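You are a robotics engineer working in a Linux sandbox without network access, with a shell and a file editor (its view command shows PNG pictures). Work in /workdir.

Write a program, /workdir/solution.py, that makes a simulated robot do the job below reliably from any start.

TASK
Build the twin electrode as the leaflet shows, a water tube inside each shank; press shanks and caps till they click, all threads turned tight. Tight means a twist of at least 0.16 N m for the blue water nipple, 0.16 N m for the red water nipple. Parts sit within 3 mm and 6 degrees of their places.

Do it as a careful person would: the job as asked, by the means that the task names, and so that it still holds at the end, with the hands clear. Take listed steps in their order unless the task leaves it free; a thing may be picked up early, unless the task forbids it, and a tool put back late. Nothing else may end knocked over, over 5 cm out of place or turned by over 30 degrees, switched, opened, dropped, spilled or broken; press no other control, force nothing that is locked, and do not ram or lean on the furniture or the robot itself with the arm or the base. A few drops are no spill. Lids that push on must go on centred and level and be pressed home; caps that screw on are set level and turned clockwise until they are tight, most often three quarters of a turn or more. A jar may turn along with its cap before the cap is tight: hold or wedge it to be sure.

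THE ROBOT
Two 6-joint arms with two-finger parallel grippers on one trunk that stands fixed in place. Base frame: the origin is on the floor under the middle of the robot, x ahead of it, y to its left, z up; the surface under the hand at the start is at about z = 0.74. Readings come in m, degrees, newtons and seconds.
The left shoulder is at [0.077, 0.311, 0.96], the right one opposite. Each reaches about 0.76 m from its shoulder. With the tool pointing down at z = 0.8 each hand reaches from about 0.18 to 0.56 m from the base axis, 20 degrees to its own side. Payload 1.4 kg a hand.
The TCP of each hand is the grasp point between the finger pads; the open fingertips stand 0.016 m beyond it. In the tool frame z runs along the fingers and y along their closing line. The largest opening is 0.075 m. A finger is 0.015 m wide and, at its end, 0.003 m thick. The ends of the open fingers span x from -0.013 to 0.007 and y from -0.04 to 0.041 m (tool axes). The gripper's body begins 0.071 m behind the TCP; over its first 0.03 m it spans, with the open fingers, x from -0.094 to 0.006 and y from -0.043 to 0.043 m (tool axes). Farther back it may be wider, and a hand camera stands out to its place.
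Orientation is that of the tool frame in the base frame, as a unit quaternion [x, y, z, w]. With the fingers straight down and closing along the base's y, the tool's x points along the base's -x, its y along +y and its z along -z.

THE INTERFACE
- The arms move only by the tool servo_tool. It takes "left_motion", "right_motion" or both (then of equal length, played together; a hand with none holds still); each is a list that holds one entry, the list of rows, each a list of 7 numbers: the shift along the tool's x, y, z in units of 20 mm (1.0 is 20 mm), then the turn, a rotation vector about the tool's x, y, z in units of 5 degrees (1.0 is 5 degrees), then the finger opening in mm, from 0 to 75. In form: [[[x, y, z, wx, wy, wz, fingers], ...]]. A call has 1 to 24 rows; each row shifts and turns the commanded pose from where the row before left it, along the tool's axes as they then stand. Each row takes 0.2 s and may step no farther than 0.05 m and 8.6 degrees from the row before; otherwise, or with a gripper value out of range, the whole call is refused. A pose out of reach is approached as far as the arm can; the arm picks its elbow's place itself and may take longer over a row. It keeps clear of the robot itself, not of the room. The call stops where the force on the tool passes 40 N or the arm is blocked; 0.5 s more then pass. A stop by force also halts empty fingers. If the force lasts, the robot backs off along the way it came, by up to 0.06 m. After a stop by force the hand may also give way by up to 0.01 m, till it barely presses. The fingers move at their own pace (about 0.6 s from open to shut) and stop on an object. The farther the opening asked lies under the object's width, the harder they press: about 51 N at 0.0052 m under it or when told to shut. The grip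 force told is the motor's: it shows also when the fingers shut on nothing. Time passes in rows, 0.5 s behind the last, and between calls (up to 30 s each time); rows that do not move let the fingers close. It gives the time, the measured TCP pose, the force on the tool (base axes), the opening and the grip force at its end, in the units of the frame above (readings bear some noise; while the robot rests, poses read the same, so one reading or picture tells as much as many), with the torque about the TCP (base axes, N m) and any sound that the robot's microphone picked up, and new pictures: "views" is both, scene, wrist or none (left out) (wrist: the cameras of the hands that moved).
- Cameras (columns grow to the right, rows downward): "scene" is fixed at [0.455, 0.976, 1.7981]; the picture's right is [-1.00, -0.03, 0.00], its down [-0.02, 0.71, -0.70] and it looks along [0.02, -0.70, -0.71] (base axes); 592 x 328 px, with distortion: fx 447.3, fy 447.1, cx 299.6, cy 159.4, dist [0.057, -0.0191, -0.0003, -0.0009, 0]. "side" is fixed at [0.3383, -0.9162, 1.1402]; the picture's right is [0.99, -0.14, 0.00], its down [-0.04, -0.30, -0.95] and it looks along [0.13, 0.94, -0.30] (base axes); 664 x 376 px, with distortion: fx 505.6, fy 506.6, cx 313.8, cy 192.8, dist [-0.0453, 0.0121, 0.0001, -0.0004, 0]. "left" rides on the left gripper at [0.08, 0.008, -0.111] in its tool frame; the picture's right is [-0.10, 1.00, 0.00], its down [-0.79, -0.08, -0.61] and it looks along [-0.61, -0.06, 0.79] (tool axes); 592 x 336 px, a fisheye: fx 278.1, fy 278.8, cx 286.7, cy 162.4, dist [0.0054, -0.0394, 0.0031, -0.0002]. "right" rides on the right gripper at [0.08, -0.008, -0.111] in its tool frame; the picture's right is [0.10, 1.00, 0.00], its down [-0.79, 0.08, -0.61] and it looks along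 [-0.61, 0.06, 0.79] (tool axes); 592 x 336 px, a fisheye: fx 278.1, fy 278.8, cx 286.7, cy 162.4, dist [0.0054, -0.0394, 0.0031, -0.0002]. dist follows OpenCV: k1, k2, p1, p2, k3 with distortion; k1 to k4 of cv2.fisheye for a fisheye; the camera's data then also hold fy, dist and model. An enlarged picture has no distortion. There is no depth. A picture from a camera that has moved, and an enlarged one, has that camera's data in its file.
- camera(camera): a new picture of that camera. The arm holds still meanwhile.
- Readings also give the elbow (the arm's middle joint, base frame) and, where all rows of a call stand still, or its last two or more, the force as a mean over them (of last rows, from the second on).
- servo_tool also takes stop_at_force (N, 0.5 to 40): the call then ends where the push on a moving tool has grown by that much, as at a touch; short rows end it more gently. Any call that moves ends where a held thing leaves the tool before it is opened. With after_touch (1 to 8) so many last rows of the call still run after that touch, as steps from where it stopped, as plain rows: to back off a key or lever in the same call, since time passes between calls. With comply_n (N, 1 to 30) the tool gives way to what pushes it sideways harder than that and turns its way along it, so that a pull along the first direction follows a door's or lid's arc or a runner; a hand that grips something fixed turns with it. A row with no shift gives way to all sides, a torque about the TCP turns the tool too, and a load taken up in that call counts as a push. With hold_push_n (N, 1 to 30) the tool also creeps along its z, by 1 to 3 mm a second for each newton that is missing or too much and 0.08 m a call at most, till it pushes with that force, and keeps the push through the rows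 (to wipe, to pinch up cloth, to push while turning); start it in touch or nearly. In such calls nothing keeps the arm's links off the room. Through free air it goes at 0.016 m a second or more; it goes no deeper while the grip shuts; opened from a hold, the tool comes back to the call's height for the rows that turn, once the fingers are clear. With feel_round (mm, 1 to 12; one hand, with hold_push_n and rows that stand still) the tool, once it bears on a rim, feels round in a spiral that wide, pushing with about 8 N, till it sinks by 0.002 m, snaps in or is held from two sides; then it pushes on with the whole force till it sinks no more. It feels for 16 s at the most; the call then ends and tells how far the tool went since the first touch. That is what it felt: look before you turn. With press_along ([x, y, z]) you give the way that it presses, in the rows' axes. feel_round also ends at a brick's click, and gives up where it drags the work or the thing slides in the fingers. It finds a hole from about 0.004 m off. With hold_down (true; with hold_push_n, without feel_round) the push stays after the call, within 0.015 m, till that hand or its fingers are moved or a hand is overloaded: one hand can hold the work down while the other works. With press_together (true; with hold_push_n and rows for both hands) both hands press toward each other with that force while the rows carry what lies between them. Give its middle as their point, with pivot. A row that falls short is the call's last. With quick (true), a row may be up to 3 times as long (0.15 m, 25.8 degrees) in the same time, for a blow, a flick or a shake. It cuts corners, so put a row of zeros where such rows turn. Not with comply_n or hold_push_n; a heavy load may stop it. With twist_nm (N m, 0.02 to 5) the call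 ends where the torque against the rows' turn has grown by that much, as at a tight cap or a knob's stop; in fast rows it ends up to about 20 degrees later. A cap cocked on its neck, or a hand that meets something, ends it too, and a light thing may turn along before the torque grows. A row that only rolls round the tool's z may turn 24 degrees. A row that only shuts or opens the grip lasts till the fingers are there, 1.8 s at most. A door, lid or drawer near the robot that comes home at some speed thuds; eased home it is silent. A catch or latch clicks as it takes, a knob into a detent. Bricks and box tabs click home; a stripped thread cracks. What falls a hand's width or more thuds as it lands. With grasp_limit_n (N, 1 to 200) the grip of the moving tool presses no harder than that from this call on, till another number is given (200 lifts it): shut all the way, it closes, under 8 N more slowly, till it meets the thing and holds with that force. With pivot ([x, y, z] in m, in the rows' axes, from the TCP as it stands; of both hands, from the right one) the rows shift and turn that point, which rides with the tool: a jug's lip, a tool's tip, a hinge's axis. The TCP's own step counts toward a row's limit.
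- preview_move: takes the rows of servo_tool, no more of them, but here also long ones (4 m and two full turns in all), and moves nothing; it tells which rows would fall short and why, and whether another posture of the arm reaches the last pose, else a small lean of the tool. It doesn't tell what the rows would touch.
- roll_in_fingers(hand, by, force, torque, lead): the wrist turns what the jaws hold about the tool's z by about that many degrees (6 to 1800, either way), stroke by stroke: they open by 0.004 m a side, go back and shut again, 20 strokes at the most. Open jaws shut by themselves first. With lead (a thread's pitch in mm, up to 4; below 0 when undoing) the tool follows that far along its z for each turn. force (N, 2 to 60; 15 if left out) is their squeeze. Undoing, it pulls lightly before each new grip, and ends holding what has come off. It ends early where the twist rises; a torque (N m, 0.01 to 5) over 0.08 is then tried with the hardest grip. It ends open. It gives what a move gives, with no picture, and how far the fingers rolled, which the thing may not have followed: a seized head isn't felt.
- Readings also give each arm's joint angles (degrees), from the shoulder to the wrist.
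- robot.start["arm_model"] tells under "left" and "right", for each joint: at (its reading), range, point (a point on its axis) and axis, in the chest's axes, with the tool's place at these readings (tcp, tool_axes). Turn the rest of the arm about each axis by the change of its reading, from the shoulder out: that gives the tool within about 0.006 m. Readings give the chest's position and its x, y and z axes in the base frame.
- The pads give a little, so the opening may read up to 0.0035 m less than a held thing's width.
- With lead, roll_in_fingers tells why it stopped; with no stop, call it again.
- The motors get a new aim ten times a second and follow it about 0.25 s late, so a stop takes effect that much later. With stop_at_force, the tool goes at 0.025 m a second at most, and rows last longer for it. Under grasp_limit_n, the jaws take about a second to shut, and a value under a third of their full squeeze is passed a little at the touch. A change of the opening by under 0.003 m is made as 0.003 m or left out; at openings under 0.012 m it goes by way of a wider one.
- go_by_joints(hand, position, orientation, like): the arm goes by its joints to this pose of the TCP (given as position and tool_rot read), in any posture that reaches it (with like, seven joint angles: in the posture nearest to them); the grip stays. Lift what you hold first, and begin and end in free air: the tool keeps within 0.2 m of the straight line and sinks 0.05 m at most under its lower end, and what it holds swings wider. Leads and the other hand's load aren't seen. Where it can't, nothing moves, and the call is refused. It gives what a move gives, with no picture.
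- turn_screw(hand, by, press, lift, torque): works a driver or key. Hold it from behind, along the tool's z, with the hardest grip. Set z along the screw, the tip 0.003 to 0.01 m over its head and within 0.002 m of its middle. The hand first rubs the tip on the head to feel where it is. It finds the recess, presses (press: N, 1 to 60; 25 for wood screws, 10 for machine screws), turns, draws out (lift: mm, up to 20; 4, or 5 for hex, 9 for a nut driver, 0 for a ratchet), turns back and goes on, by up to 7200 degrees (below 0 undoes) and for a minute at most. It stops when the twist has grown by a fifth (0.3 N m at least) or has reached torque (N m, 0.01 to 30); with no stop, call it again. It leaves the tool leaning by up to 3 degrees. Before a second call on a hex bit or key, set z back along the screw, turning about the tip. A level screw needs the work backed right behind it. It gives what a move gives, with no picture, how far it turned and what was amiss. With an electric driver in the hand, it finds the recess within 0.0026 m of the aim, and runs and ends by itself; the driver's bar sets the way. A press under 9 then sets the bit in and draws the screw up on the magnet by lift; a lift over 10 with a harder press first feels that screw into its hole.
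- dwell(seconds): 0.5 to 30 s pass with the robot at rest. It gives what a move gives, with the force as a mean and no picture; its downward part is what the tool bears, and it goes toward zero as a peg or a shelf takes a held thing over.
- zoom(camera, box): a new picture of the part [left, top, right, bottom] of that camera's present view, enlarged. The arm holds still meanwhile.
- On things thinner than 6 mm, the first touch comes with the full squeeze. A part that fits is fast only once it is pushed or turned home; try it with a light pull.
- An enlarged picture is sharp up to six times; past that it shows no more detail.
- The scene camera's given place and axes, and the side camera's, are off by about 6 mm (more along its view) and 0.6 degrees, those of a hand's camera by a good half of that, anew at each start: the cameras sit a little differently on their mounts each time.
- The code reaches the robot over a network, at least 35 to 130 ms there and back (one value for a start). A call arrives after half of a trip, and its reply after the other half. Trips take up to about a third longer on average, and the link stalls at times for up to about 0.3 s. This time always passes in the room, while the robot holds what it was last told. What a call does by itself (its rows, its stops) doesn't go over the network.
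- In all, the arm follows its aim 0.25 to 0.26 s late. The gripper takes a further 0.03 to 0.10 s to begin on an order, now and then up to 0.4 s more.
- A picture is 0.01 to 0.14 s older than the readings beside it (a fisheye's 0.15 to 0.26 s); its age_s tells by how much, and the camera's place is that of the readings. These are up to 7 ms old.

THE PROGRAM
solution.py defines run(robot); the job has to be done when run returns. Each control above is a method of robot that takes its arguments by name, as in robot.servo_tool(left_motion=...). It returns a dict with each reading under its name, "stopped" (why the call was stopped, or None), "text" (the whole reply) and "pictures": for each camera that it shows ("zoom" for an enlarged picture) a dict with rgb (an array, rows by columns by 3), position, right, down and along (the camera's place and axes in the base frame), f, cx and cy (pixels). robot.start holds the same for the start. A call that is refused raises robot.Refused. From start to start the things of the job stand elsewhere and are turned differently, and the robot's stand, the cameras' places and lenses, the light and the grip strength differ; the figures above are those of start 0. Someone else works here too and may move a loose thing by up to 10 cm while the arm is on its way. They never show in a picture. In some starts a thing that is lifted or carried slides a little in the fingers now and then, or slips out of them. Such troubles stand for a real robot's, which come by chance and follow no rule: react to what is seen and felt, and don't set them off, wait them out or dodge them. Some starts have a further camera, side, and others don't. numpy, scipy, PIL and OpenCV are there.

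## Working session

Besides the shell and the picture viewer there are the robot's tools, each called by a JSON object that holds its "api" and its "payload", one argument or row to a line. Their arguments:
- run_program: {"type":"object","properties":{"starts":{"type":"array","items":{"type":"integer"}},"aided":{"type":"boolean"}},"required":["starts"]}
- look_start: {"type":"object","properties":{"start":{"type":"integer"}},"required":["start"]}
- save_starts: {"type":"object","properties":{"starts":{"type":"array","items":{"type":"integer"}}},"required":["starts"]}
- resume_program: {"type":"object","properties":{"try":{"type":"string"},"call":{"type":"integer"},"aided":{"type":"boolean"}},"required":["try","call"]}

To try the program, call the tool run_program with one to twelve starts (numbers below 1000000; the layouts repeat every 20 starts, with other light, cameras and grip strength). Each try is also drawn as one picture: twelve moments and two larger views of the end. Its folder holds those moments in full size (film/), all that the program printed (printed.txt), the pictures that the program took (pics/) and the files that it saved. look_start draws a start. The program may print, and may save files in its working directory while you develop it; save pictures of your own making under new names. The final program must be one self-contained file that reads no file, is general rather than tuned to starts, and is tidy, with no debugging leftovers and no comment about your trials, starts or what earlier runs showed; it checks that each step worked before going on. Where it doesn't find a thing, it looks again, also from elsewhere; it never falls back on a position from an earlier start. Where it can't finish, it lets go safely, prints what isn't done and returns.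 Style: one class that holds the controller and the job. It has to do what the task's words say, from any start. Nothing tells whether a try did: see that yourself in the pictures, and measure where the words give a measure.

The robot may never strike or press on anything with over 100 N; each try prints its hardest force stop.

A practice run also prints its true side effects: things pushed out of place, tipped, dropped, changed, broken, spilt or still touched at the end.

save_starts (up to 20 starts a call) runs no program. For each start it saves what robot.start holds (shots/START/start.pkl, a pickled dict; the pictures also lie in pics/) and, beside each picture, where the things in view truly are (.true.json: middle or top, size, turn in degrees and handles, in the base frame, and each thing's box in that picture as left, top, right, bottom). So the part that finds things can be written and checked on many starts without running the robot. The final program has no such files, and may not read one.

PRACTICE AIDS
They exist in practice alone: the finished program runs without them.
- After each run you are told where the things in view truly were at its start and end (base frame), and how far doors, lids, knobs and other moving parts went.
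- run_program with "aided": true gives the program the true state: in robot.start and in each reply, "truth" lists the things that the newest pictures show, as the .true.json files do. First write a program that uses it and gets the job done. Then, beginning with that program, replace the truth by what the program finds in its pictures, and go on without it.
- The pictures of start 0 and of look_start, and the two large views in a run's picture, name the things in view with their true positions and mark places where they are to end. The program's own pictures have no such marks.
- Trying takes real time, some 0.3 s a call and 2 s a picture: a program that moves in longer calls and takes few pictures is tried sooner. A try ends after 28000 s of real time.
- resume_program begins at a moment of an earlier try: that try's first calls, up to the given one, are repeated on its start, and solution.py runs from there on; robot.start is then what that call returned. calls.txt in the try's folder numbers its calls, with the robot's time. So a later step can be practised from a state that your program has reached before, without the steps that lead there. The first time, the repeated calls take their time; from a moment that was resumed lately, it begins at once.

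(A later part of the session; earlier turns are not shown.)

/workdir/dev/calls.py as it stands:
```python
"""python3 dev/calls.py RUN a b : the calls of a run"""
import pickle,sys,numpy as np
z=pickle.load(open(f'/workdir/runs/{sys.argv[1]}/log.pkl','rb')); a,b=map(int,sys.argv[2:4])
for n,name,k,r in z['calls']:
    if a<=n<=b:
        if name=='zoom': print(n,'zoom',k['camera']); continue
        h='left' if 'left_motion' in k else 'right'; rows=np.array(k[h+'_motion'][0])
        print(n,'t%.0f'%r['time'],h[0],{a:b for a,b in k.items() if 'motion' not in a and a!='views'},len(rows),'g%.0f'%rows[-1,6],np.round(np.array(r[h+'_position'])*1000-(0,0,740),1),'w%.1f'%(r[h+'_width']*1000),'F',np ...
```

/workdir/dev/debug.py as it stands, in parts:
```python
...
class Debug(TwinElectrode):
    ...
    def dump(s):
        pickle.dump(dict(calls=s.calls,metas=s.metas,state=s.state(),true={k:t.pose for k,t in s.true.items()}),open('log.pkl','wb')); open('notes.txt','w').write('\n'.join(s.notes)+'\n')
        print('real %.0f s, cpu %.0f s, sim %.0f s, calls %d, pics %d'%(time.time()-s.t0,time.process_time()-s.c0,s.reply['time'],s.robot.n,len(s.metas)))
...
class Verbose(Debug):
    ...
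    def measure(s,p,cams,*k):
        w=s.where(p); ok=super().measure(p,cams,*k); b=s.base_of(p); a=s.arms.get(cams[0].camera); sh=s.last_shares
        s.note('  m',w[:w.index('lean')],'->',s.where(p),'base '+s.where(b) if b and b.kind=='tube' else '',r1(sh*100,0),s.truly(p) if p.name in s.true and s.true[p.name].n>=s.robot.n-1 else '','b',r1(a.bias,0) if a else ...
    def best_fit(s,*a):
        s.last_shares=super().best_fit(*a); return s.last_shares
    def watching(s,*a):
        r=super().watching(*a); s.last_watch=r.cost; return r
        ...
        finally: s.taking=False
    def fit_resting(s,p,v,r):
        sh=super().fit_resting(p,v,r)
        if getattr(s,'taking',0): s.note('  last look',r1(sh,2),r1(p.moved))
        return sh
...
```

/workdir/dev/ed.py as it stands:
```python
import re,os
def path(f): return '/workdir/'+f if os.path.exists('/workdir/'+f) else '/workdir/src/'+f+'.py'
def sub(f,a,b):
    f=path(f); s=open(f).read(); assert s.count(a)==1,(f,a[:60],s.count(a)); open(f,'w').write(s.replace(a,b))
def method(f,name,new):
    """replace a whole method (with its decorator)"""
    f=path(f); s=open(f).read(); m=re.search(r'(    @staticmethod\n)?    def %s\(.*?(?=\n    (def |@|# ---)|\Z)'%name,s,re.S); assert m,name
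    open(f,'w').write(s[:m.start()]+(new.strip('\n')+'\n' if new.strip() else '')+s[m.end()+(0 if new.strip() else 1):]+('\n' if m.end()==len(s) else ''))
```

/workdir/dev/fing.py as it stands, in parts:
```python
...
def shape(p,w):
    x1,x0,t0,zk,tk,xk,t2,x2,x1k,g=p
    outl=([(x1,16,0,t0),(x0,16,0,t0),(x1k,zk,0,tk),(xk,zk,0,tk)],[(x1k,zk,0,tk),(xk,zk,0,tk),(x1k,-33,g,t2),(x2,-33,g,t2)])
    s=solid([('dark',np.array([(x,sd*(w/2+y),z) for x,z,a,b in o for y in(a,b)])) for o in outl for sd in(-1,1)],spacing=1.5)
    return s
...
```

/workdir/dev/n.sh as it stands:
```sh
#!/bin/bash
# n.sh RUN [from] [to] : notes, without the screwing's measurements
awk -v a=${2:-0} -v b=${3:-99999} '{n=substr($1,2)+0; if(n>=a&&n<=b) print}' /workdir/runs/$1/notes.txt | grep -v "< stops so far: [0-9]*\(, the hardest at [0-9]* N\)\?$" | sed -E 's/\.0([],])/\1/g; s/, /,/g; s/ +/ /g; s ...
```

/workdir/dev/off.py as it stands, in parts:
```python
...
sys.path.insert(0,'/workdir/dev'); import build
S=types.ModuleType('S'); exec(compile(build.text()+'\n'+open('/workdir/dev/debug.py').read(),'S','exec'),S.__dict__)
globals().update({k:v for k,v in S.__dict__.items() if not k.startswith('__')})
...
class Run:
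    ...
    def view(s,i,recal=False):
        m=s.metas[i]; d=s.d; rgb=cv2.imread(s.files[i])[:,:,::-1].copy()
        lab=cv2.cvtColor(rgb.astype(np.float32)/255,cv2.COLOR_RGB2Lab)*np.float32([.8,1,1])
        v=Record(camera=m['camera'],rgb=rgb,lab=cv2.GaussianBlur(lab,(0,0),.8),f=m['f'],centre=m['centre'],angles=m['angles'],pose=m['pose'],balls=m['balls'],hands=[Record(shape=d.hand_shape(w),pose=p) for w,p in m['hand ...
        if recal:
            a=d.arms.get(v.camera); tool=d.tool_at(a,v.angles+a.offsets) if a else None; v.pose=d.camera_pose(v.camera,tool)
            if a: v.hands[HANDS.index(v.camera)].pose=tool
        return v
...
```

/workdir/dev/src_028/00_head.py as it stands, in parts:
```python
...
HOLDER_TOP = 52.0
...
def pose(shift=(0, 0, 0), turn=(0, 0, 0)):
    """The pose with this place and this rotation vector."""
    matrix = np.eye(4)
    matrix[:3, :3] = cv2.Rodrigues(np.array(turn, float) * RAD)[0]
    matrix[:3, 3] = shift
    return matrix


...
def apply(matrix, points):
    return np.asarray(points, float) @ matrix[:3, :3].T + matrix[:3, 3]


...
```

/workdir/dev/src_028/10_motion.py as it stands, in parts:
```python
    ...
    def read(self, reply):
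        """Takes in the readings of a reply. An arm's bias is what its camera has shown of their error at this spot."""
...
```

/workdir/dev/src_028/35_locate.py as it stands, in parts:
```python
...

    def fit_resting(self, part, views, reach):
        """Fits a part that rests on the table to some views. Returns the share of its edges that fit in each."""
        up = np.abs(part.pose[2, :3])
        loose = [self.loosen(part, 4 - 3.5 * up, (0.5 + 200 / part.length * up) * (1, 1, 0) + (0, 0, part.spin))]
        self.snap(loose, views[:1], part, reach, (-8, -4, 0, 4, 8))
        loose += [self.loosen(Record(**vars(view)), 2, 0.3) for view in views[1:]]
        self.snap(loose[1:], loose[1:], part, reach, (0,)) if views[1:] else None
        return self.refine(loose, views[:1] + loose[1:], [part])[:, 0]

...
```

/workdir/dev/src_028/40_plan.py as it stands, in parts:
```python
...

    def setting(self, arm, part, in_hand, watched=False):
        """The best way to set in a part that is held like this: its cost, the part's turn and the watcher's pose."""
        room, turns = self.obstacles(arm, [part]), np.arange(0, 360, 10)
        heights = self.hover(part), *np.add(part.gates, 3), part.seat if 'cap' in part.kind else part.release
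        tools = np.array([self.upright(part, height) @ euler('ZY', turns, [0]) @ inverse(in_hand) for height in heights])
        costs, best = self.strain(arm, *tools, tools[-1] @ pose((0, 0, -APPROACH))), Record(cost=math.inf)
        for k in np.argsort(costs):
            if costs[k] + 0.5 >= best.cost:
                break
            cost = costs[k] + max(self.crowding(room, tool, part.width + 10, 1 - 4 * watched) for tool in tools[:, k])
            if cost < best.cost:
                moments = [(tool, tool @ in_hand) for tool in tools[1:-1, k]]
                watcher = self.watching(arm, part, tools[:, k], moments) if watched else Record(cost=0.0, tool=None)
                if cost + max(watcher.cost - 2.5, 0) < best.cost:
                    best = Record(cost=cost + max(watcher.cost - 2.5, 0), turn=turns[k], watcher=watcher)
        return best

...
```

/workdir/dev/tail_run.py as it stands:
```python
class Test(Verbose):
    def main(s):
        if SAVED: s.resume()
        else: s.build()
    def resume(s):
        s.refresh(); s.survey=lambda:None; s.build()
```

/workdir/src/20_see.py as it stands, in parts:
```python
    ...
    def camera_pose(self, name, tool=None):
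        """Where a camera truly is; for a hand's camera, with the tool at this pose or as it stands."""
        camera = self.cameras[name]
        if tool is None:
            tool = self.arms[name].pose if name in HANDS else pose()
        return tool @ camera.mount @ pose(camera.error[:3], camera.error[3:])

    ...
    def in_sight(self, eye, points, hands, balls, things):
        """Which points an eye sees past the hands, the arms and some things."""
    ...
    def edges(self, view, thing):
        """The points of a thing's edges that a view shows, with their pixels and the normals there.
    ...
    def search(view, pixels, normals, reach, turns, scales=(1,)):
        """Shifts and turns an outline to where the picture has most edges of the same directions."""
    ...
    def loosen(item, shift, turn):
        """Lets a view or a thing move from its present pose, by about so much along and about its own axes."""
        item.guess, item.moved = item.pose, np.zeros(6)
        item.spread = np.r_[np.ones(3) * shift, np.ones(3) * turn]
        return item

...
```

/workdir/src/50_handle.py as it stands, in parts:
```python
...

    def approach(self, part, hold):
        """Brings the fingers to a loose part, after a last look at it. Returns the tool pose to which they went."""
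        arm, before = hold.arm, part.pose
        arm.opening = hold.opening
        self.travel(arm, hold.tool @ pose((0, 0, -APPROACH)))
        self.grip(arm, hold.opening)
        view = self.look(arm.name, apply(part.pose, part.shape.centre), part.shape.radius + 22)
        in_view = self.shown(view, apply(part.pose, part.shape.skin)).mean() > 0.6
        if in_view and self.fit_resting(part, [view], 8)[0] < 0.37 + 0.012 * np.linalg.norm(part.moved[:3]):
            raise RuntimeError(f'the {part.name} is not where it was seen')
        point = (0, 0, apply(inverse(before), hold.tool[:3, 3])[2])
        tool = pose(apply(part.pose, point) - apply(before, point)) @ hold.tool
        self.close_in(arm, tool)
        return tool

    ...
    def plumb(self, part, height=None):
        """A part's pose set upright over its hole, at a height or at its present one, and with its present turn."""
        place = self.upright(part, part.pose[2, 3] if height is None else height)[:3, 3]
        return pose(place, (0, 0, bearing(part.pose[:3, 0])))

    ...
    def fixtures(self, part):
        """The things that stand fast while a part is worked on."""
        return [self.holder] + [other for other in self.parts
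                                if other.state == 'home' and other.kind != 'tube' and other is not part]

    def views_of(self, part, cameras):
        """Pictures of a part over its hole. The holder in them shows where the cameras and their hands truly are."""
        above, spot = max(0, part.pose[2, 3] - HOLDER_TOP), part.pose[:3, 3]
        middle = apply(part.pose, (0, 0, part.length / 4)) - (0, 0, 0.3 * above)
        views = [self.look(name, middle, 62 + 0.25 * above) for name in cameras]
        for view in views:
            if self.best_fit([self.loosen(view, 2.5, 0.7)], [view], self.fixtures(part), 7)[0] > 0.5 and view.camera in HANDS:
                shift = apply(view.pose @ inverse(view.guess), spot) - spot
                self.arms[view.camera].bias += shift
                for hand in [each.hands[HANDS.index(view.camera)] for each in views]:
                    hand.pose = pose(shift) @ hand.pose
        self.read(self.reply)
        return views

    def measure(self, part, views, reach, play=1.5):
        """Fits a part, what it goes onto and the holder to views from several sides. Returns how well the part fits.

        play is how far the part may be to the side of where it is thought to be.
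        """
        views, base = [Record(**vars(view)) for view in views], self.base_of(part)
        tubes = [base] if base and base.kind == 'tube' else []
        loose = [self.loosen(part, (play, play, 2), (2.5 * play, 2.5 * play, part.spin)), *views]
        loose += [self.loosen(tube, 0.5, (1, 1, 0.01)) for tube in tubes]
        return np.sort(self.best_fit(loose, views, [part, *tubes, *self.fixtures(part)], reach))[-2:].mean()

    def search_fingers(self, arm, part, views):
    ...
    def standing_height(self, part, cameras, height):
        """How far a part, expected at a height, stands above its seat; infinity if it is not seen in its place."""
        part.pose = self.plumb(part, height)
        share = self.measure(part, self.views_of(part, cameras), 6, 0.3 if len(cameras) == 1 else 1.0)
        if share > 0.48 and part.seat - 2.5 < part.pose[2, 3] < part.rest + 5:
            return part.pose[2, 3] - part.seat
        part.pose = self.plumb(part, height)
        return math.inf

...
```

View /workdir/dev/t.png

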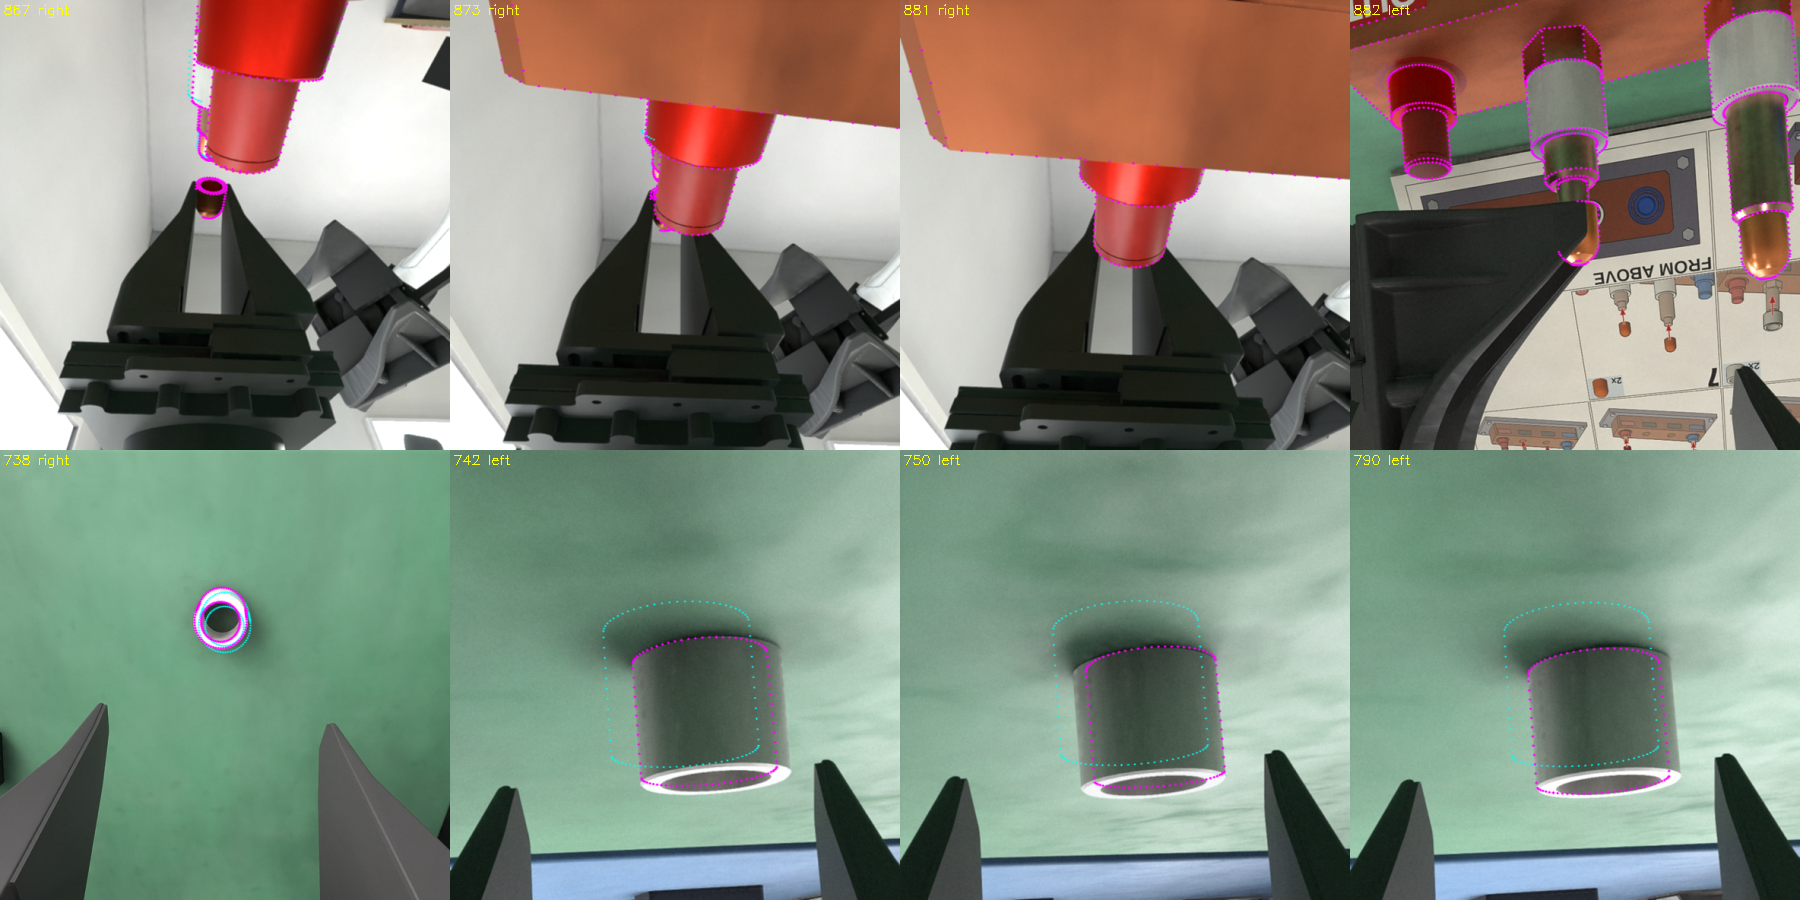

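```bash
cd /workdir/dev; cat > e.py <<'E'
from ed import *
sub('35_locate','''    def fit_resting(self, part, views, reach):
        """Fits a part that rests on the table to some views. Returns the share of its edges that fit in each."""
        up = np.abs(part.pose[2, :3])
        loose = [self.loosen(part, 4 - 3.5 * up, (0.5 + 200 / part.length * up) * (1, 1, 0) + (0, 0, part.spin))]
''','''    def fit_resting(self, part, views, reach, rise=0.5):
        """Fits a part that rests on the table to some views. Returns the share of its edges that fit in each.

        rise is how far its height may seem to be off.
        """
        up = np.abs(part.pose[2, :3])
        loose = [self.loosen(part, 4 - (4 - rise) * up, (0.5 + 200 / part.length * up) * (1, 1, 0) + (0, 0, part.spin))]
''')
sub('dev/debug.py','def fit_resting(s,p,v,r):\n        sh=super().fit_resting(p,v,r)','def fit_resting(s,p,v,*r):\n        sh=super().fit_resting(p,v,*r)') if 0 else None
sub('dev/tail_run.py','x','x') if 0 else None
E
python3 e.py; grep -n "def fit_resting" -A3 debug.py tail_run.py
cat > ll.py <<'E'
"""replay of last looks"""
from off import *
import re
R=[]
for run in sys.argv[1:]:
    r=Run(run); d=r.d; name=None; ns=[m['n'] for m in r.metas]
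    for l in open(r.dir+'notes.txt'):
        if 'STEP' in l: name=re.search(r'STEP (.*) \w+$',l.strip()).group(1)
        if 'last look' in l:
            n=int(l[1:l.index(' ')]); i=ns.index(n); m=r.metas[i]; v=r.view(i); del v.meta; d.holder.pose=m['holder']; d.leaflet.pose=m['leaflet']; out=[]
            for rise in (.5,1.2,2,3):
                for p in d.parts: p.state,p.pose=m['parts'][p.name]
                for b,T in zip(d.blocks,m['blocks']): b.pose=T
                p=[p for p in d.parts if p.name==name][0]; T0=p.pose
                sh=d.fit_resting(p,[v],8,rise)[0]; mv=apply(p.pose,p.shape.centre)-apply(T0,p.shape.centre); out.append((sh,np.linalg.norm(mv[:2]),mv[2]))
            R.append(out); o=np.array(out)
            if o[:,0].min()<.7 or np.ptp(o[:,0])>.15 or abs(o[:,2]).max()>4: print(run,n,name,' | '.join('%.2f %4.1f %4.1f'%x for x in out),flush=True)
R=np.array(R); print(len(R),'mean share',R[:,:,0].mean(0).round(3),'rms xy',np.sqrt(np.median(R[:,:,1]**2,0)).round(2),'z mean',R[:,:,2].mean(0).round(2),'z sd',R[:,:,2].std(0).round(2))
E
export OMP_NUM_THREADS=1; (python3 ll.py $(cd ../runs; ls -d 028_*) > /tmp/a.txt & python3 ll.py $(cd ../runs; ls -d 027_*) > /tmp/b.txt; wait; cat /tmp/a.txt /tmp/b.txt); grep -h "passed its" -B3 ../runs/027_start70/notes.txt | cut -c1-150 | head
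```

```text
debug.py:109:    def fit_resting(s,p,v,r):
debug.py-110-        sh=super().fit_resting(p,v,r)
debug.py-111-        if getattr(s,'taking',0): s.note('  last look',r1(sh,2),r1(p.moved))
debug.py-112-        return sh
028_start101 840 long shank's welding cap 0.08  7.9  0.3 | 0.08  6.9  0.7 | 0.07  6.9  0.9 | 0.06  6.9  1.4
028_start103 415 red dust cap 0.00  0.0  0.0 | 0.00  0.0  0.0 | 0.00  0.0  0.0 | 0.00  0.0  0.0
028_start103 535 long shank 0.69  2.1  1.4 | 0.76  3.0  2.2 | 0.75  3.0  2.2 | 0.75  3.0  2.2
028_start106 555 long shank 0.62  1.8  0.9 | 0.67  1.8  1.8 | 0.67  1.8  1.9 | 0.68  1.8  2.0
028_start106 641 short shank 0.51  3.7  0.5 | 0.58  3.7  1.2 | 0.60  3.7  1.9 | 0.61  3.7  2.2
028_start107 62 blue water nipple 0.00  0.0  0.0 | 0.00  0.0  0.0 | 0.00  0.0  0.0 | 0.00  0.0  0.0
028_start107 77 blue water nipple 0.69  3.0 -0.1 | 0.83  2.3  3.2 | 0.81  2.3  3.6 | 0.82  2.3  3.7
028_start107 560 long shank 0.75  2.8  3.1 | 0.77  0.3  3.9 | 0.78  0.7  4.1 | 0.78  0.8  4.1
028_start107 585 long shank 0.67  0.8  0.1 | 0.67  0.8  0.2 | 0.67  0.8  0.2 | 0.67  0.8  0.2
028_start108 724 short shank's sleeve 0.61  4.0 -0.1 | 0.77  3.1 -2.4 | 0.77  3.2 -2.5 | 0.75  3.3 -2.5
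028_start109 643 short shank 0.66  1.8 -0.4 | 0.65  2.1 -0.4 | 0.65  2.2 -0.4 | 0.65  2.2 -0.4
028_start110 73 blue water nipple 0.00  0.0  0.0 | 0.00  0.0  0.0 | 0.00  0.0  0.0 | 0.00  0.0  0.0
028_start111 236 red water nipple 0.08  6.4  0.1 | 0.08  5.8  0.8 | 0.08  4.4  1.5 | 0.08  3.7  2.4
028_start111 550 long shank 0.67  0.5  0.7 | 0.68  0.5  1.5 | 0.69  0.4  1.7 | 0.68  0.4  1.8
028_start111 742 short shank's sleeve 0.41 18.6  0.6 | 0.74  9.1  4.4 | 0.84  5.9  5.8 | 0.84  5.8  5.8
028_start111 750 short shank's sleeve 0.44 13.6  0.6 | 0.74 10.1  5.2 | 0.87  6.6  6.1 | 0.86  6.4  6.2
028_start111 758 short shank's sleeve 0.46 21.9  0.8 | 0.72 12.1  4.6 | 0.84  8.9  5.8 | 0.85  8.7  5.8
028_start111 766 short shank's sleeve 0.37 21.6  0.8 | 0.82 10.0  5.6 | 0.94  8.1  6.0 | 0.96  9.4  5.8
028_start111 774 short shank's sleeve 0.51 22.4  0.8 | 0.75 12.1  4.8 | 0.90  7.3  6.2 | 0.89  7.2  6.2
028_start111 782 short shank's sleeve 0.37 15.9  0.6 | 0.84  9.5  5.5 | 0.92  7.3  5.9 | 0.92  7.1  5.9
028_start111 790 short shank's sleeve 0.41 12.3  0.7 | 0.72 10.6  4.8 | 0.91  7.0  6.0 | 0.92  6.8  6.0
028_start112 483 short water tube 0.66  3.7 -0.2 | 0.79  3.9 -1.0 | 0.82  4.3 -1.3 | 0.82  4.6 -1.4
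028_start112 521 long shank 0.61  1.8  0.2 | 0.60  1.9  0.6 | 0.60  1.9  0.7 | 0.60  1.9  0.8
028_start112 589 short shank 0.70  2.2  0.4 | 0.71  1.9  0.7 | 0.72  1.9  0.8 | 0.71  1.9  0.8
028_start112 611 short shank 0.56  1.3  0.1 | 0.60  1.3  0.1 | 0.63  1.3 -0.3 | 0.60  1.3 -0.8
028_start112 753 long shank's welding cap 0.85  1.5 -0.4 | 0.93  1.7 -2.0 | 0.98  1.8 -3.1 | 0.99  2.0 -4.1
028_start119 62 blue water nipple 0.00  0.1  0.0 | 0.00  0.1  0.0 | 0.00  0.1  0.0 | 0.00  0.1  0.0
028_start119 640 short shank 0.66  2.3 -1.0 | 0.66  2.1 -2.3 | 0.69  2.0 -2.6 | 0.68  2.0 -2.8
028_start119 857 short shank's welding cap 0.86  2.2 -0.4 | 0.88  2.7 -2.0 | 0.97  3.4 -3.7 | 0.98  3.6 -4.2
179 mean share [0.8 0.8 0.9 0.9] rms xy [2.3 2.5 2.6 2.6] z mean [0.2 0.4 0.3 0.3] z sd [0.7 1.6 1.9 2. ]
027_start44 99 blue water nipple 0.80  2.4  0.4 | 0.95  1.9  1.8 | 0.94  1.9  2.1 | 0.94  1.8  2.2
027_start44 657 long shank 0.67  0.9  0.8 | 0.69  0.8  1.2 | 0.69  0.8  1.3 | 0.69  0.8  1.4
027_start44 741 short shank 0.67  3.0 -0.3 | 0.76  3.1 -1.6 | 0.75  3.1 -1.8 | 0.76  3.2 -1.8
027_start51 835 long shank 0.64  0.6  0.9 | 0.67  0.5  1.8 | 0.68  0.5  2.1 | 0.68  0.5  2.2
027_start51 903 short shank 0.64  1.6 -1.0 | 0.69  2.1 -2.4 | 0.73  2.3 -3.0 | 0.75  2.4 -3.4
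027_start51 1015 short shank's sleeve 0.39 19.8  0.6 | 0.64 13.4  4.0 | 0.63 12.6  4.3 | 0.61 12.4  4.4
027_start51 1023 short shank's sleeve 0.41 20.6  0.7 | 0.71 11.9  4.7 | 0.87  8.3  6.2 | 0.86  8.3  6.2
027_start55 653 long shank 0.45  3.4 -0.2 | 0.44  3.4 -0.5 | 0.42  3.4 -0.8 | 0.42  3.4 -1.6
027_start55 659 long shank 0.44  3.6 -0.1 | 0.43  3.6 -0.5 | 0.44  3.6 -1.4 | 0.46  3.6 -1.8
027_start55 665 long shank 0.47  3.2 -0.2 | 0.46  3.2 -0.4 | 0.44  3.2 -0.7 | 0.45  3.3 -1.7
027_start55 671 long shank 0.62  3.8 -0.8 | 0.65  3.8 -1.7 | 0.64  3.7 -2.1 | 0.65  3.8 -2.2
027_start55 749 short shank 0.70  2.3  0.3 | 0.72  1.5  0.4 | 0.73  1.3  0.4 | 0.73  1.3  0.4
027_start57 573 long shank 0.02  5.1  0.1 | 0.03  5.2  0.2 | 0.02  5.1  0.3 | 0.02  5.1  0.6
027_start57 579 long shank 0.64  0.9  0.5 | 0.70  0.8  0.9 | 0.69  0.8  1.0 | 0.70  0.8  1.0
027_start57 809 long shank's welding cap 0.94  1.8 -0.1 | 0.94  1.9 -0.5 | 0.94  2.0 -0.8 | 0.68  2.0 -1.6
027_start57 882 short shank's welding cap 0.76  0.5 -0.5 | 0.87  0.7 -2.3 | 0.90  1.5 -3.9 | 0.94  1.8 -4.5
027_start57 915 short shank's welding cap 0.87  0.5 -0.5 | 1.00  0.4 -2.3 | 0.99  0.4 -3.3 | 1.00  0.4 -4.0
027_start58 596 long shank 0.67  2.7 -0.0 | 0.67  2.9 -0.2 | 0.67  3.0 -0.2 | 0.67  3.0 -0.2
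027_start58 708 short shank 0.56  2.7  0.7 | 0.63  2.6  1.2 | 0.64  2.5  1.5 | 0.64  2.5  1.7
027_start58 842 long shank's welding cap 0.76  2.0 -0.5 | 0.95  4.0 -2.9 | 0.95  4.7 -3.5 | 0.97  5.3 -3.9
027_start61 248 red water nipple 0.00  0.1 -0.0 | 0.00  0.2  0.0 | 0.03  9.8  5.2 | 0.04  6.6  6.9
027_start61 883 long shank 0.67  4.1  0.9 | 0.68  3.9  1.1 | 0.69  3.9  1.2 | 0.68  4.0  1.2
027_start61 906 long shank 0.66  2.1 -0.1 | 0.64  2.1 -0.1 | 0.64  2.1 -0.1 | 0.64  2.1 -0.0
027_start61 988 short shank 0.69  1.9  0.2 | 0.71  2.1  0.8 | 0.72  2.1  1.1 | 0.72  2.1  1.2
027_start62 807 long shank's sleeve 0.49  1.8  0.9 | 0.83  5.0  4.8 | 0.85  5.3  5.0 | 0.85  5.5  5.1
027_start62 816 long shank's sleeve 0.50  1.2  0.9 | 0.84  4.6  4.7 | 0.86  4.9  4.9 | 0.89  5.1  5.0
027_start70 520 red dust cap 0.67  9.1  1.4 | 0.73  6.0  2.7 | 0.73  5.7  2.8 | 0.74  5.5  2.8
027_start70 719 long shank 0.52  2.3 -0.2 | 0.52  2.0 -0.5 | 0.52  2.0 -0.6 | 0.53  1.9 -0.7
027_start70 728 long shank 0.66  1.0  0.5 | 0.66  1.3  0.6 | 0.66  1.4  0.7 | 0.67  1.4  0.7
027_start70 1093 short shank's welding cap 0.89  0.8 -0.5 | 0.92  0.8 -1.8 | 0.97  0.8 -3.4 | 0.96  1.0 -4.8
027_start73 638 long shank 0.65  4.3 -0.4 | 0.66  4.3 -0.8 | 0.65  4.4 -0.9 | 0.67  4.4 -0.9
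027_start73 734 short shank 0.70  1.9  0.7 | 0.84  1.7  2.1 | 0.84  1.7  2.6 | 0.82  1.6  2.8
027_start94 823 long shank's welding cap 0.00  0.0 -0.0 | 0.00  0.0 -0.0 | 0.00  0.0 -0.0 | 0.00  0.0 -0.0
173 mean share [0.8 0.8 0.9 0.9] rms xy [2.3 2.4 2.5 2.4] z mean [0.2 0.2 0.2 0.2] z sd [0.8 1.4 1.7 1.9]
[716 t1349]   identify left [0.56, 0.19] [441.0, 104.0, 12.0] [-0.99, 0.15, -0.05]
[716 t1349]   plan left tilt -42.0 open 38 total 8.4 direct
[719 t1354]   last look [0.55] [-0.2, -2.3, 1.3, -0.4, 0.6, -2.1]
[721 t1358]   < stopped in row 4 (left hand): the force on the tool passed its limit at 40 N (the readings are from after the stop); the commanded pos
[721 t1359] PRINT Trying again: the left arm was stopped: stopped in row 4 (left hand): the force on the tool passed its limit at 40 N (the readings a
```

```bash
cd /workdir/dev; python3 calls.py 027_start70 714 732 j | cut -c1-220; W=150 ./n.sh 027_start70 700 735; python3 pv.py 027_start70 716 719 724 728
```

```text
714 t1348 l {} 9 g75 [434.8 114.8 119.2] w75.0 F [-2.  1. -1.] M [-0.05, -0.02, 0.0] [ 28  41   0  76  60  86 -38]  []
715 t1349 l {} 2 g75 [434.8 114.6 119.2] w75.0 F [-2.  1. -1.] M [-0.02, 0.02, -0.04] [ 28  41   0  76  60  86 -38]  []
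716 zoom left
717 t1353 l {} 13 g38 [402.  113.   35.5] w38.4 F [-2. -1.  2.] M [0.03, 0.07, 0.06] [ 34  27   0 143 -37 108  17]  []
718 t1354 l {} 2 g38 [402.  113.   35.6] w38.4 F [-2. -0.  1.] M [0.03, 0.0, 0.03] [ 34  27   0 143 -37 108  17]  []
719 zoom left
720 t1358 l {} 12 g38 [422.6 110.4  21.1] w38.4 F [-0.  0.  1.] M [0.02, 0.04, 0.0] [ 33  32   0 139 -39 107  16]  []
721 t1359 l {} 4 g38 [428.2 110.   12. ] w38.4 F [-1.  0.  1.] M [0.03, 0.02, 0.05] [ 32  35   0 137 -40 106  16] stopped in row 4 (left hand): the force on the tool passed i []
722 t1362 l {} 8 g38 [428.3 110.3  11.9] w38.4 F [-0.  0.  1.] M [0.02, 0.0, 0.02] [ 32  35   0 137 -40 106  16]  []
723 t1365 l {} 13 g38 [435.9 110.1 121.6] w38.4 F [-4.  3. -1.] M [0.03, -0.05, 0.03] [ 29  42   0  74  61  86 -37]  []
724 t1366 l {} 2 g75 [436.1 109.5 122.1] w75.0 F [-1.  1.  0.] M [0.03, -0.01, 0.02] [ 29  42   0  74  61  86 -37]  []
725 zoom left
726 t1372 l {} 10 g38 [409.  111.   41.3] w37.1 F [ 1. -0. -1.] M [0.0, 0.01, 0.01] [ 34  26   0 132 -16 108  17]  []
727 t1372 l {} 2 g38 [409.  111.   41.3] w37.1 F [ 2.  0. -1.] M [-0.03, -0.01, -0.04] [ 34  26   0 132 -16 108  17]  []
728 zoom left
729 t1376 l {} 12 g38 [425.5 108.   23.8] w37.1 F [ 1. -1. -0.] M [0.03, -0.01, 0.03] [ 33  31   0 129 -19 107  16]  []
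730 t1377 l {} 4 g38 [432.8 107.6  14.9] w37.1 F [-1.  1.  0.] M [0.02, 0.03, 0.04] [ 32  34   0 127 -20 107  16]  []
731 t1379 l {'grasp_limit_n': 30} 2 g0 [434.1 107.1  15.2] w18.7 F [-2.  0. -0.] M [-0.03, -0.09, 0.02] [ 32  34   0 127 -20 107  16]  []
732 t1381 l {} 6 g0 [431.4 108.8  25.6] w18.7 F [ 0. -0. -4.] M [-0.02, -0.02, 0.03] [ 32  32   0 126 -16 107  16]  []
[700 t1323] m [0.4,-0.3,39.1] -> [0.2,-0.8,38.1] lean [-0.2,0.3] [100,97] true [1,-1,39] tilt 0 b [-1,-1,-2]
[703 t1326] m [-0.6,-0.4,39] -> [-0.5,0.1,38.6] lean [0.1,0.1] [100,97] true [-0,-0,39] tilt 0 b [-1,-1,-2]
[706 t1330] m [-0.3,0.4,33.7] -> [0,0.3,34] lean [-0.2,-0] [100,97] true [1,-0,34] tilt 0 b [-1,-0,-2]
[712 t1339] m [0,0,20] -> [0.2,-0.2,19.7] lean [0.2,-0.1] [82,80] true [1,-0,20] tilt 0 b [-2,1,-2]
[712 t1339] STEP long shank loose
[716 t1349] identify left [0.56,0.19] [441,104,12] [-0.99,0.15,-0.05]
[716 t1349] plan left tilt -42.0 open 38 total 8.4 direct
[719 t1354] last look [0.55] [-0.2,-2.3,1.3,-0.4,0.6,-2.1]
[721 t1358] < stopped in row 4 (left hand): the force on the tool passed its limit at 40 N (the readings are from after the stop); the commanded pose 
[721 t1359] PRINT Trying again: the left arm was stopped: stopped in row 4 (left hand): the force on the tool passed its limit at 40 N (the readings a
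[721 t1359] RECOVER long shank loose False
[721 t1359] recovered loose
[721 t1359] STEP long shank loose
[725 t1366] identify left [0.6,0.23] [441,105,12] [-0.99,0.16,-0.05]
[725 t1366] plan left tilt -50.0 open 38 total 8.3 direct
[728 t1372] last look [0.65] [-0.5,-0.5,0.9,-1.6,0.1,-4.6]
[731 t1379] closed left width 18.7 in hand [-37.7,-0,39.9] [0.77,0,-0.63]
[732 t1381] STEP long shank held
[732 t1381] setting 3.4 watcher 3.2Traceback (most recent call last):
  File "/workdir/dev/pv.py", line 20, in <module>
    else: I.append(ns.index(int(a)))
                   ~~~~~~~~^^^^^^^^
ValueError: 724 is not in list
```

View /workdir/dev/t.png

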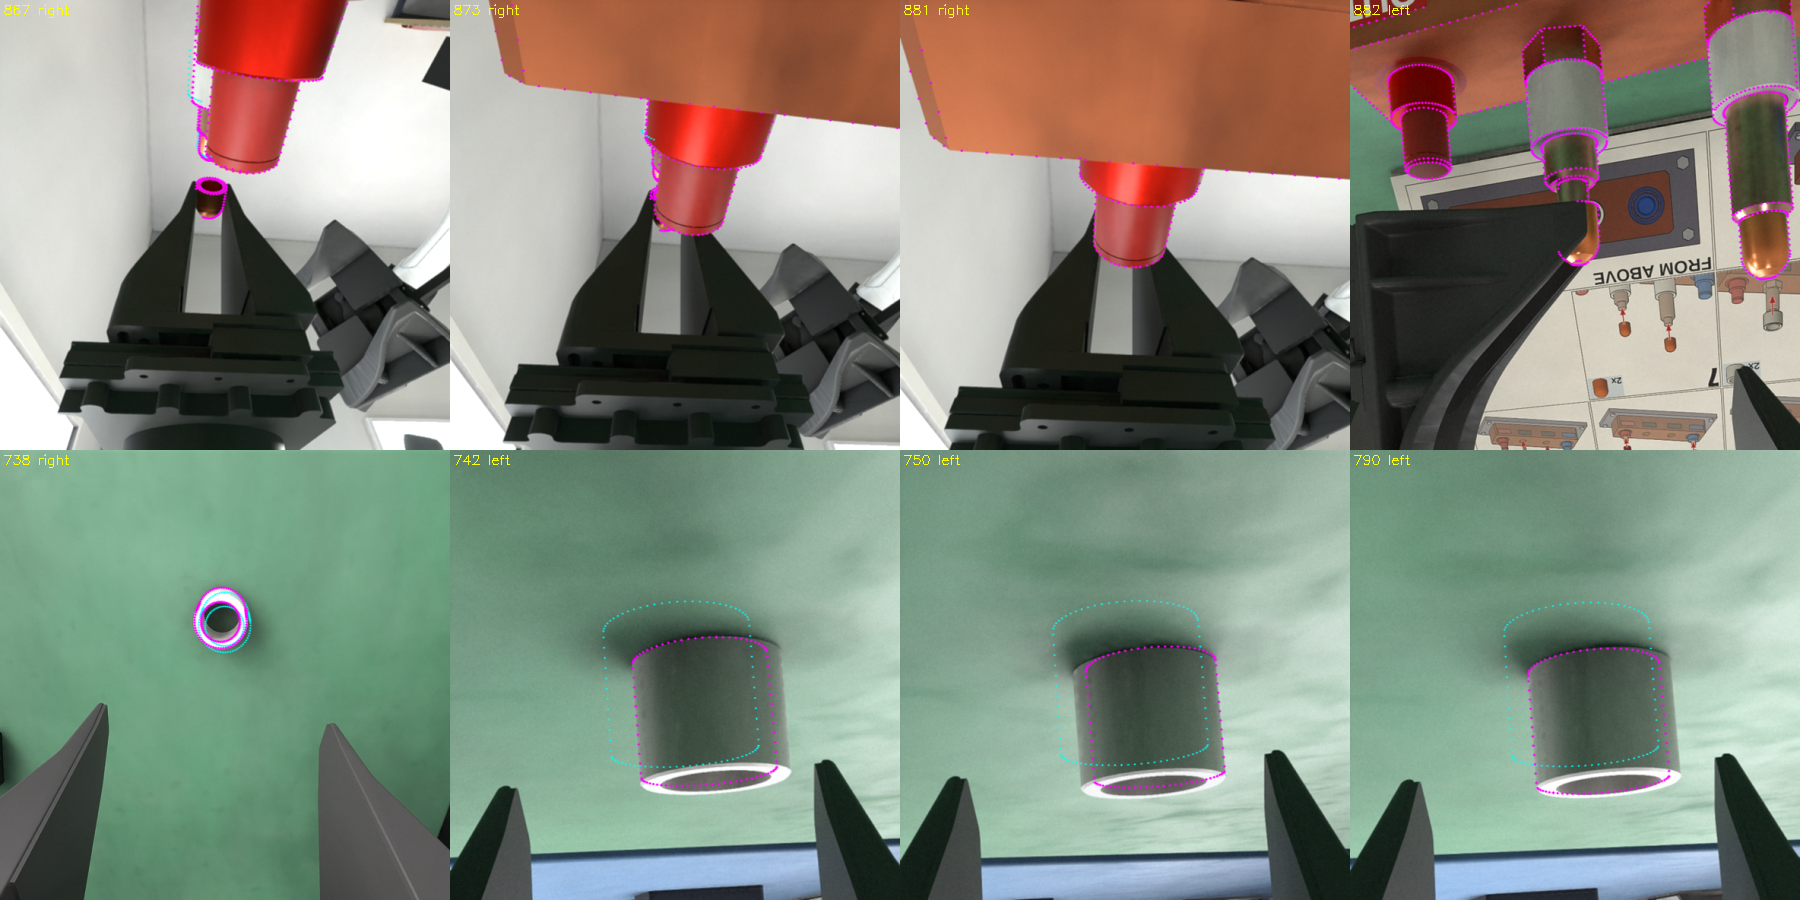

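```bash
cd /workdir/dev; cat > e.py <<'E'
from ed import *
sub('dev/debug.py','def fit_resting(s,p,v,r):\n        sh=super().fit_resting(p,v,r)','def fit_resting(s,p,v,*r):\n        sh=super().fit_resting(p,v,*r)')
sub('50_handle','''        if in_view and self.fit_resting(part, [view], 8)[0] < 0.37 + 0.012 * np.linalg.norm(part.moved[:3]):
            raise RuntimeError(f'the {part.name} is not where it was seen')
''','''        if in_view and not self.still_there(part, view):
            raise RuntimeError(f'the {part.name} is not where it was seen')
''')
sub('50_handle','''    def approach(self, part, hold):''','''    def still_there(self, part, view):
        """Fits a loose part to a close view. If it fits badly, the hand may be higher or lower than it is read."""
        before, fits = part.pose, []
        for rise, cost in ((0.5, 0), (2.5, 0.12)):
            part.pose = before
            share = self.fit_resting(part, [view], 8, rise)[0]
            fits.append((share - cost - 0.012 * np.linalg.norm(part.moved[:3]), part.pose))
            if share > 0.7:
                break
        merit, part.pose = max(fits, key=lambda fit: fit[0])
        return merit > 0.37

    def approach(self, part, hold):''')
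sub('50_handle','''        return np.sort(self.best_fit(loose, views, [part, *tubes, *self.fixtures(part)], reach))[-2:].mean()
''','''        telling = [len(self.edges(view, part)[0]) >= 8 for view in views]
        shares = self.best_fit(loose, views, [part, *tubes, *self.fixtures(part)], reach)
        return np.sort(shares[telling])[-2:].mean() if any(telling) else 0.0
''')
sub('50_handle','''        part.pose = self.plumb(part, height)
        share = self.measure(part, self.views_of(part, cameras), 6, 0.3 if len(cameras) == 1 else 1.0)
''','''        part.pose = self.plumb(part, height)
        share = self.measure(part, self.views_of(part, cameras, False), 6, 0.3 if len(cameras) == 1 else 1.0)
''')
sub('50_handle','''    def views_of(self, part, cameras):
        """Pictures of a part over its hole. The holder in them shows where the cameras and their hands truly are."""''',
'''    def views_of(self, part, cameras, steer=True):
        """Pictures of a part over its hole. The holder in them shows where the cameras and their hands truly are.

        With steer, the hands go by that from now on.
        """''')
sub('50_handle','''                self.arms[view.camera].bias += shift
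''','''                self.arms[view.camera].bias += shift * steer
''')
sub('40_plan','''                watcher = self.watching(arm, part, tools[:, k], moments) if watched else Record(cost=0.0, tool=None)
''','''                cost += 5 * self.masked(arm, part, *moments[-1]) if watched else 0
                watcher = self.watching(arm, part, tools[:, k], moments) if watched else Record(cost=0.0, tool=None)
''')
sub('40_plan','''    def setting(self, arm, part, in_hand, watched=False):''','''    def masked(self, arm, part, tool, place):
        """How much of a held part other things hide from the camera of the hand that holds it."""
        points = apply(place, part.shape.skin)
        things = [thing for thing in self.things() if thing is not part]
        seen = self.in_sight(self.camera_pose(arm.name, tool)[:3, 3], points, [], np.zeros((0, 4)), things)
        return 1 - seen[points[:, 2] > HOLDER_TOP].mean()

    def setting(self, arm, part, in_hand, watched=False):''')
E
python3 e.py; cat > t9.py <<'E'
import glob,re,numpy as np,collections
for b in ('027','028'):
    C=collections.defaultdict(list)
    for f in sorted(glob.glob(f'/workdir/runs/{b}*/notes.txt')):
        last=None
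        for l in open(f):
            if 'STEP' in l:
                last=l.split('STEP')[1].strip(); k=' '.join(last.split()[1:]); C[k].append(0)
            if ']   m ' in l: C[k][-1]+=1
    for k,v in C.items():
        if 'held' in k: print(b,k,np.round(np.mean(v),1),v)
E
python3 t9.py; grep -h "press " ../runs/028*/notes.txt | awk '{print $4,$5,$7}' | sort | uniq -c
```

```text
027 water nipple held 5.2 [4, 4, 4, 13, 12, 10, 4, 4, 5, 5, 5, 5, 4, 5, 4, 4, 4, 5, 5, 4, 5, 5, 4, 4, 4, 4]
027 dust cap held 6.2 [6, 6, 5, 8, 4, 6, 6, 6, 7, 6, 6, 9, 7, 4, 8, 6, 7, 7, 4, 5, 6, 7, 6, 8]
027 water tube held 7.2 [7, 7, 6, 5, 7, 5, 10, 6, 4, 5, 4, 10, 12, 6, 14, 7, 16, 6, 10, 9, 5, 4, 5, 5, 5]
027 shank held 7.1 [10, 11, 8, 8, 0, 9, 6, 6, 7, 10, 6, 8, 6, 6, 6, 7, 7, 6, 8, 7, 7, 6, 9]
027 shank's sleeve held 5.1 [4, 4, 4, 8, 4, 4, 4, 15, 4, 6, 4, 5, 5, 4, 4, 6, 4, 6, 5, 4, 4, 4]
027 shank's welding cap held 5.6 [6, 10, 4, 5, 4, 4, 4, 5, 7, 3, 6, 5, 4, 4, 6, 4, 4, 15, 4, 4, 5, 11, 5]
028 water nipple held 4.2 [4, 4, 4, 4, 5, 4, 4, 4, 4, 4, 4, 5, 4, 4, 5, 3, 4, 5, 5, 4, 4, 4, 4, 4, 4]
028 dust cap held 6.4 [6, 6, 6, 6, 6, 7, 6, 6, 6, 6, 6, 8, 6, 8, 6, 6, 7, 6, 6, 6, 7, 6, 8, 7]
028 water tube held 4.8 [4, 8, 6, 5, 4, 4, 5, 7, 4, 4, 4, 4, 4, 5, 6, 6, 4, 4, 5, 4, 5, 4, 5, 5]
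028 shank held 7.0 [8, 7, 6, 7, 6, 8, 8, 7, 6, 8, 8, 8, 6, 7, 8, 6, 6, 7, 7, 8, 6, 8, 7, 6]
028 shank's sleeve held 4.5 [4, 6, 5, 4, 5, 5, 5, 4, 4, 4, 5, 4, 5, 5, 4, 4, 4, 4, 4, 6, 5, 4, 5, 4]
028 shank's welding cap held 6.6 [12, 13, 5, 4, 14, 14, 5, 4, 4, 4, 4, 4, 15, 16, 5, 4, 4, 4, 12, 11, 4, 5, 4, 4, 6, 5, 4, 4, 6, 5, 4, 5, 4]
      1 21 pop 25.0
      1 21 pop 26.0
      1 21 snap 16.0
     11 21 snap 17.0
     18 21 snap 18.0
      4 21 snap 19.0
      1 21 snap 23.0
      3 21 snap 24.0
      5 21 snap 25.0
     14 21 snap 26.0
      3 21 snap 27.0
      1 21 snap 32.0
      1 21 snap 35.0
      2 21 snap 41.0
      2 21 snap 42.0
      2 21 snap 43.0
      2 21 snap 50.0
      2 26 pop 25.0
      1 30 snap 24.0
      1 30 snap 25.0
```

```bash
cd /workdir/dev; grep -l "press.*pop" ../runs/028*/notes.txt; for f in $(grep -l "press.*pop" ../runs/028*/notes.txt); do grep -B7 -A9 "press 21 pop" $f | cut -c1-170; echo; done
```

```text
../runs/028_start109/notes.txt
../runs/028_start110/notes.txt
[670 t1217]   m [-1.2, 0.1, 46.2]  -> [-0.8, 0.0, 46.5] lean [-0.3, -0.3] base [0.4, 0.3, 18.3] lean [-0.2, 0.0] [60.0, 78.0] true [-1.0, -1.0, 46.0] tilt 1 b [1.0, -3.0,
[675 t1223]   m [-0.0, 0.0, 39.5]  -> [0.4, 0.2, 39.3] lean [0.1, 0.0] base [0.4, 0.3, 18.3] lean [-0.2, 0.0] [63.0, 79.0] true [0.0, -1.0, 39.0] tilt 0 b [-0.0, -1.0, -3
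[675 t1223] STEP short shank set
[690 t1256]   regrip left width 19.2 watcher 4.1 ['left', 'right']
[693 t1257]   m [0.7, 2.4, 38.7]  -> [0.3, 0.3, 39.3] lean [-0.2, 0.2] base [0.4, 0.3, 18.3] lean [-0.2, 0.0] [80.0, 88.0] true [0.0, -1.0, 39.0] tilt 0 b [-3.0, -1.0, -2
[695 t1262]   < heard: snap
[696 t1266]   < heard: pop
[696 t1269]   press 21 pop tilt 26.0
[698 t1269]   m [-0.3, -0.3, 37.9]  -> [0.0, 0.3, 37.9] lean [-0.1, 0.0] base [0.4, 0.3, 18.3] lean [-0.2, 0.0] [80.0, 92.0] true [0.0, -1.0, 37.0] tilt 0 b [-2.0, 0.0, -
[700 t1272]   < heard: snap
[701 t1276]   < heard: pop
[701 t1279]   press 26 pop tilt 25.0
[703 t1279]   m [-0.3, 0.7, 37.5]  -> [-0.2, 0.1, 37.9] lean [0.2, -0.1] base [0.4, 0.3, 18.3] lean [-0.2, 0.0] [79.0, 94.0] true [0.0, -1.0, 37.0] tilt 1 b [-2.0, -0.0, 
[706 t1285]   < heard: snap | stopped in row 16 (left hand): the arm was blocked; the commanded pose is now the measured one
[707 t1290]   press 30 snap tilt 25.0
[709 t1290]   m [-0.3, -0.3, 38.1]  -> [0.2, -0.2, 38.1] lean [-0.3, 0.3] base [0.4, 0.3, 18.3] lean [-0.2, 0.0] [82.0, 88.0] true [0.0, -1.0, 37.0] tilt 0 b [-3.0, -1.0,
[713 t1295]   m [0.0, 0.0, 38.0]  -> [0.2, -0.0, 38.0] lean [-0.2, 0.1] base [0.4, 0.3, 18.3] lean [-0.2, 0.0] [87.0, 74.0] true [0.0, -1.0, 37.0] tilt 0 b [-1.0, 0.0, -2

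[697 t1279]   m [0.2, -0.3, 48.2]  -> [0.1, -0.6, 47.9] lean [-0.1, 0.1] base [0.1, 0.4, 19.8] lean [0.1, -0.2] [91.0, 81.0] true [-1.0, -2.0, 47.0] tilt 0 b [-1.0, 2.0, 
[703 t1288]   m [0.0, 0.0, 39.5]  -> [0.2, -0.3, 39.3] lean [-0.2, 0.2] base [0.1, 0.4, 19.8] lean [0.1, -0.2] [92.0, 80.0] true [-1.0, -1.0, 39.0] tilt 0 b [0.0, 1.0, -4
[703 t1288] STEP short shank set
[713 t1312]   regrip left width 19.4 watcher 5.0 ['left', 'right']
[716 t1313]   m [-0.2, 0.8, 38.7]  -> [0.1, 0.4, 39.3] lean [-0.1, -0.1] base [0.1, 0.4, 19.8] lean [0.1, -0.2] [85.0, 91.0] true [-1.0, -1.0, 39.0] tilt 0 b [-2.0, -1.0,
[718 t1316]   < heard: snap
[719 t1320]   < heard: pop
[719 t1323]   press 21 pop tilt 25.0
[721 t1323]   m [-0.6, 0.0, 37.5]  -> [-0.3, 0.0, 37.8] lean [0.0, 0.2] base [0.1, 0.4, 19.8] lean [0.1, -0.2] [86.0, 95.0] true [-1.0, -1.0, 37.0] tilt 0 b [-2.0, -1.0, 
[723 t1326]   < heard: snap
[724 t1330]   < heard: pop
[724 t1334]   press 26 pop tilt 25.0
[726 t1334]   m [0.2, 1.6, 38.0]  -> [-0.2, 0.1, 37.9] lean [0.1, 0.2] base [0.1, 0.4, 19.8] lean [0.1, -0.2] [84.0, 91.0] true [-1.0, -1.0, 37.0] tilt 0 b [-1.0, -1.0, -
[728 t1338]   < heard: snap | stopped in row 16 (left hand): the arm was blocked; the commanded pose is now the measured one
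[729 t1343]   press 30 snap tilt 24.0
[731 t1343]   m [-1.2, -0.7, 38.1]  -> [0.2, -0.1, 38.1] lean [-0.2, 0.2] base [0.1, 0.4, 19.8] lean [0.1, -0.2] [85.0, 93.0] true [-1.0, -1.0, 37.0] tilt 0 b [-2.0, -1.0
[735 t1348]   m [-0.0, 0.0, 38.0]  -> [0.2, 0.1, 38.1] lean [-0.2, -0.1] base [0.1, 0.4, 19.8] lean [0.1, -0.2] [90.0, 78.0] true [-1.0, -1.0, 37.0] tilt 0 b [-0.0, 0.0, 
```

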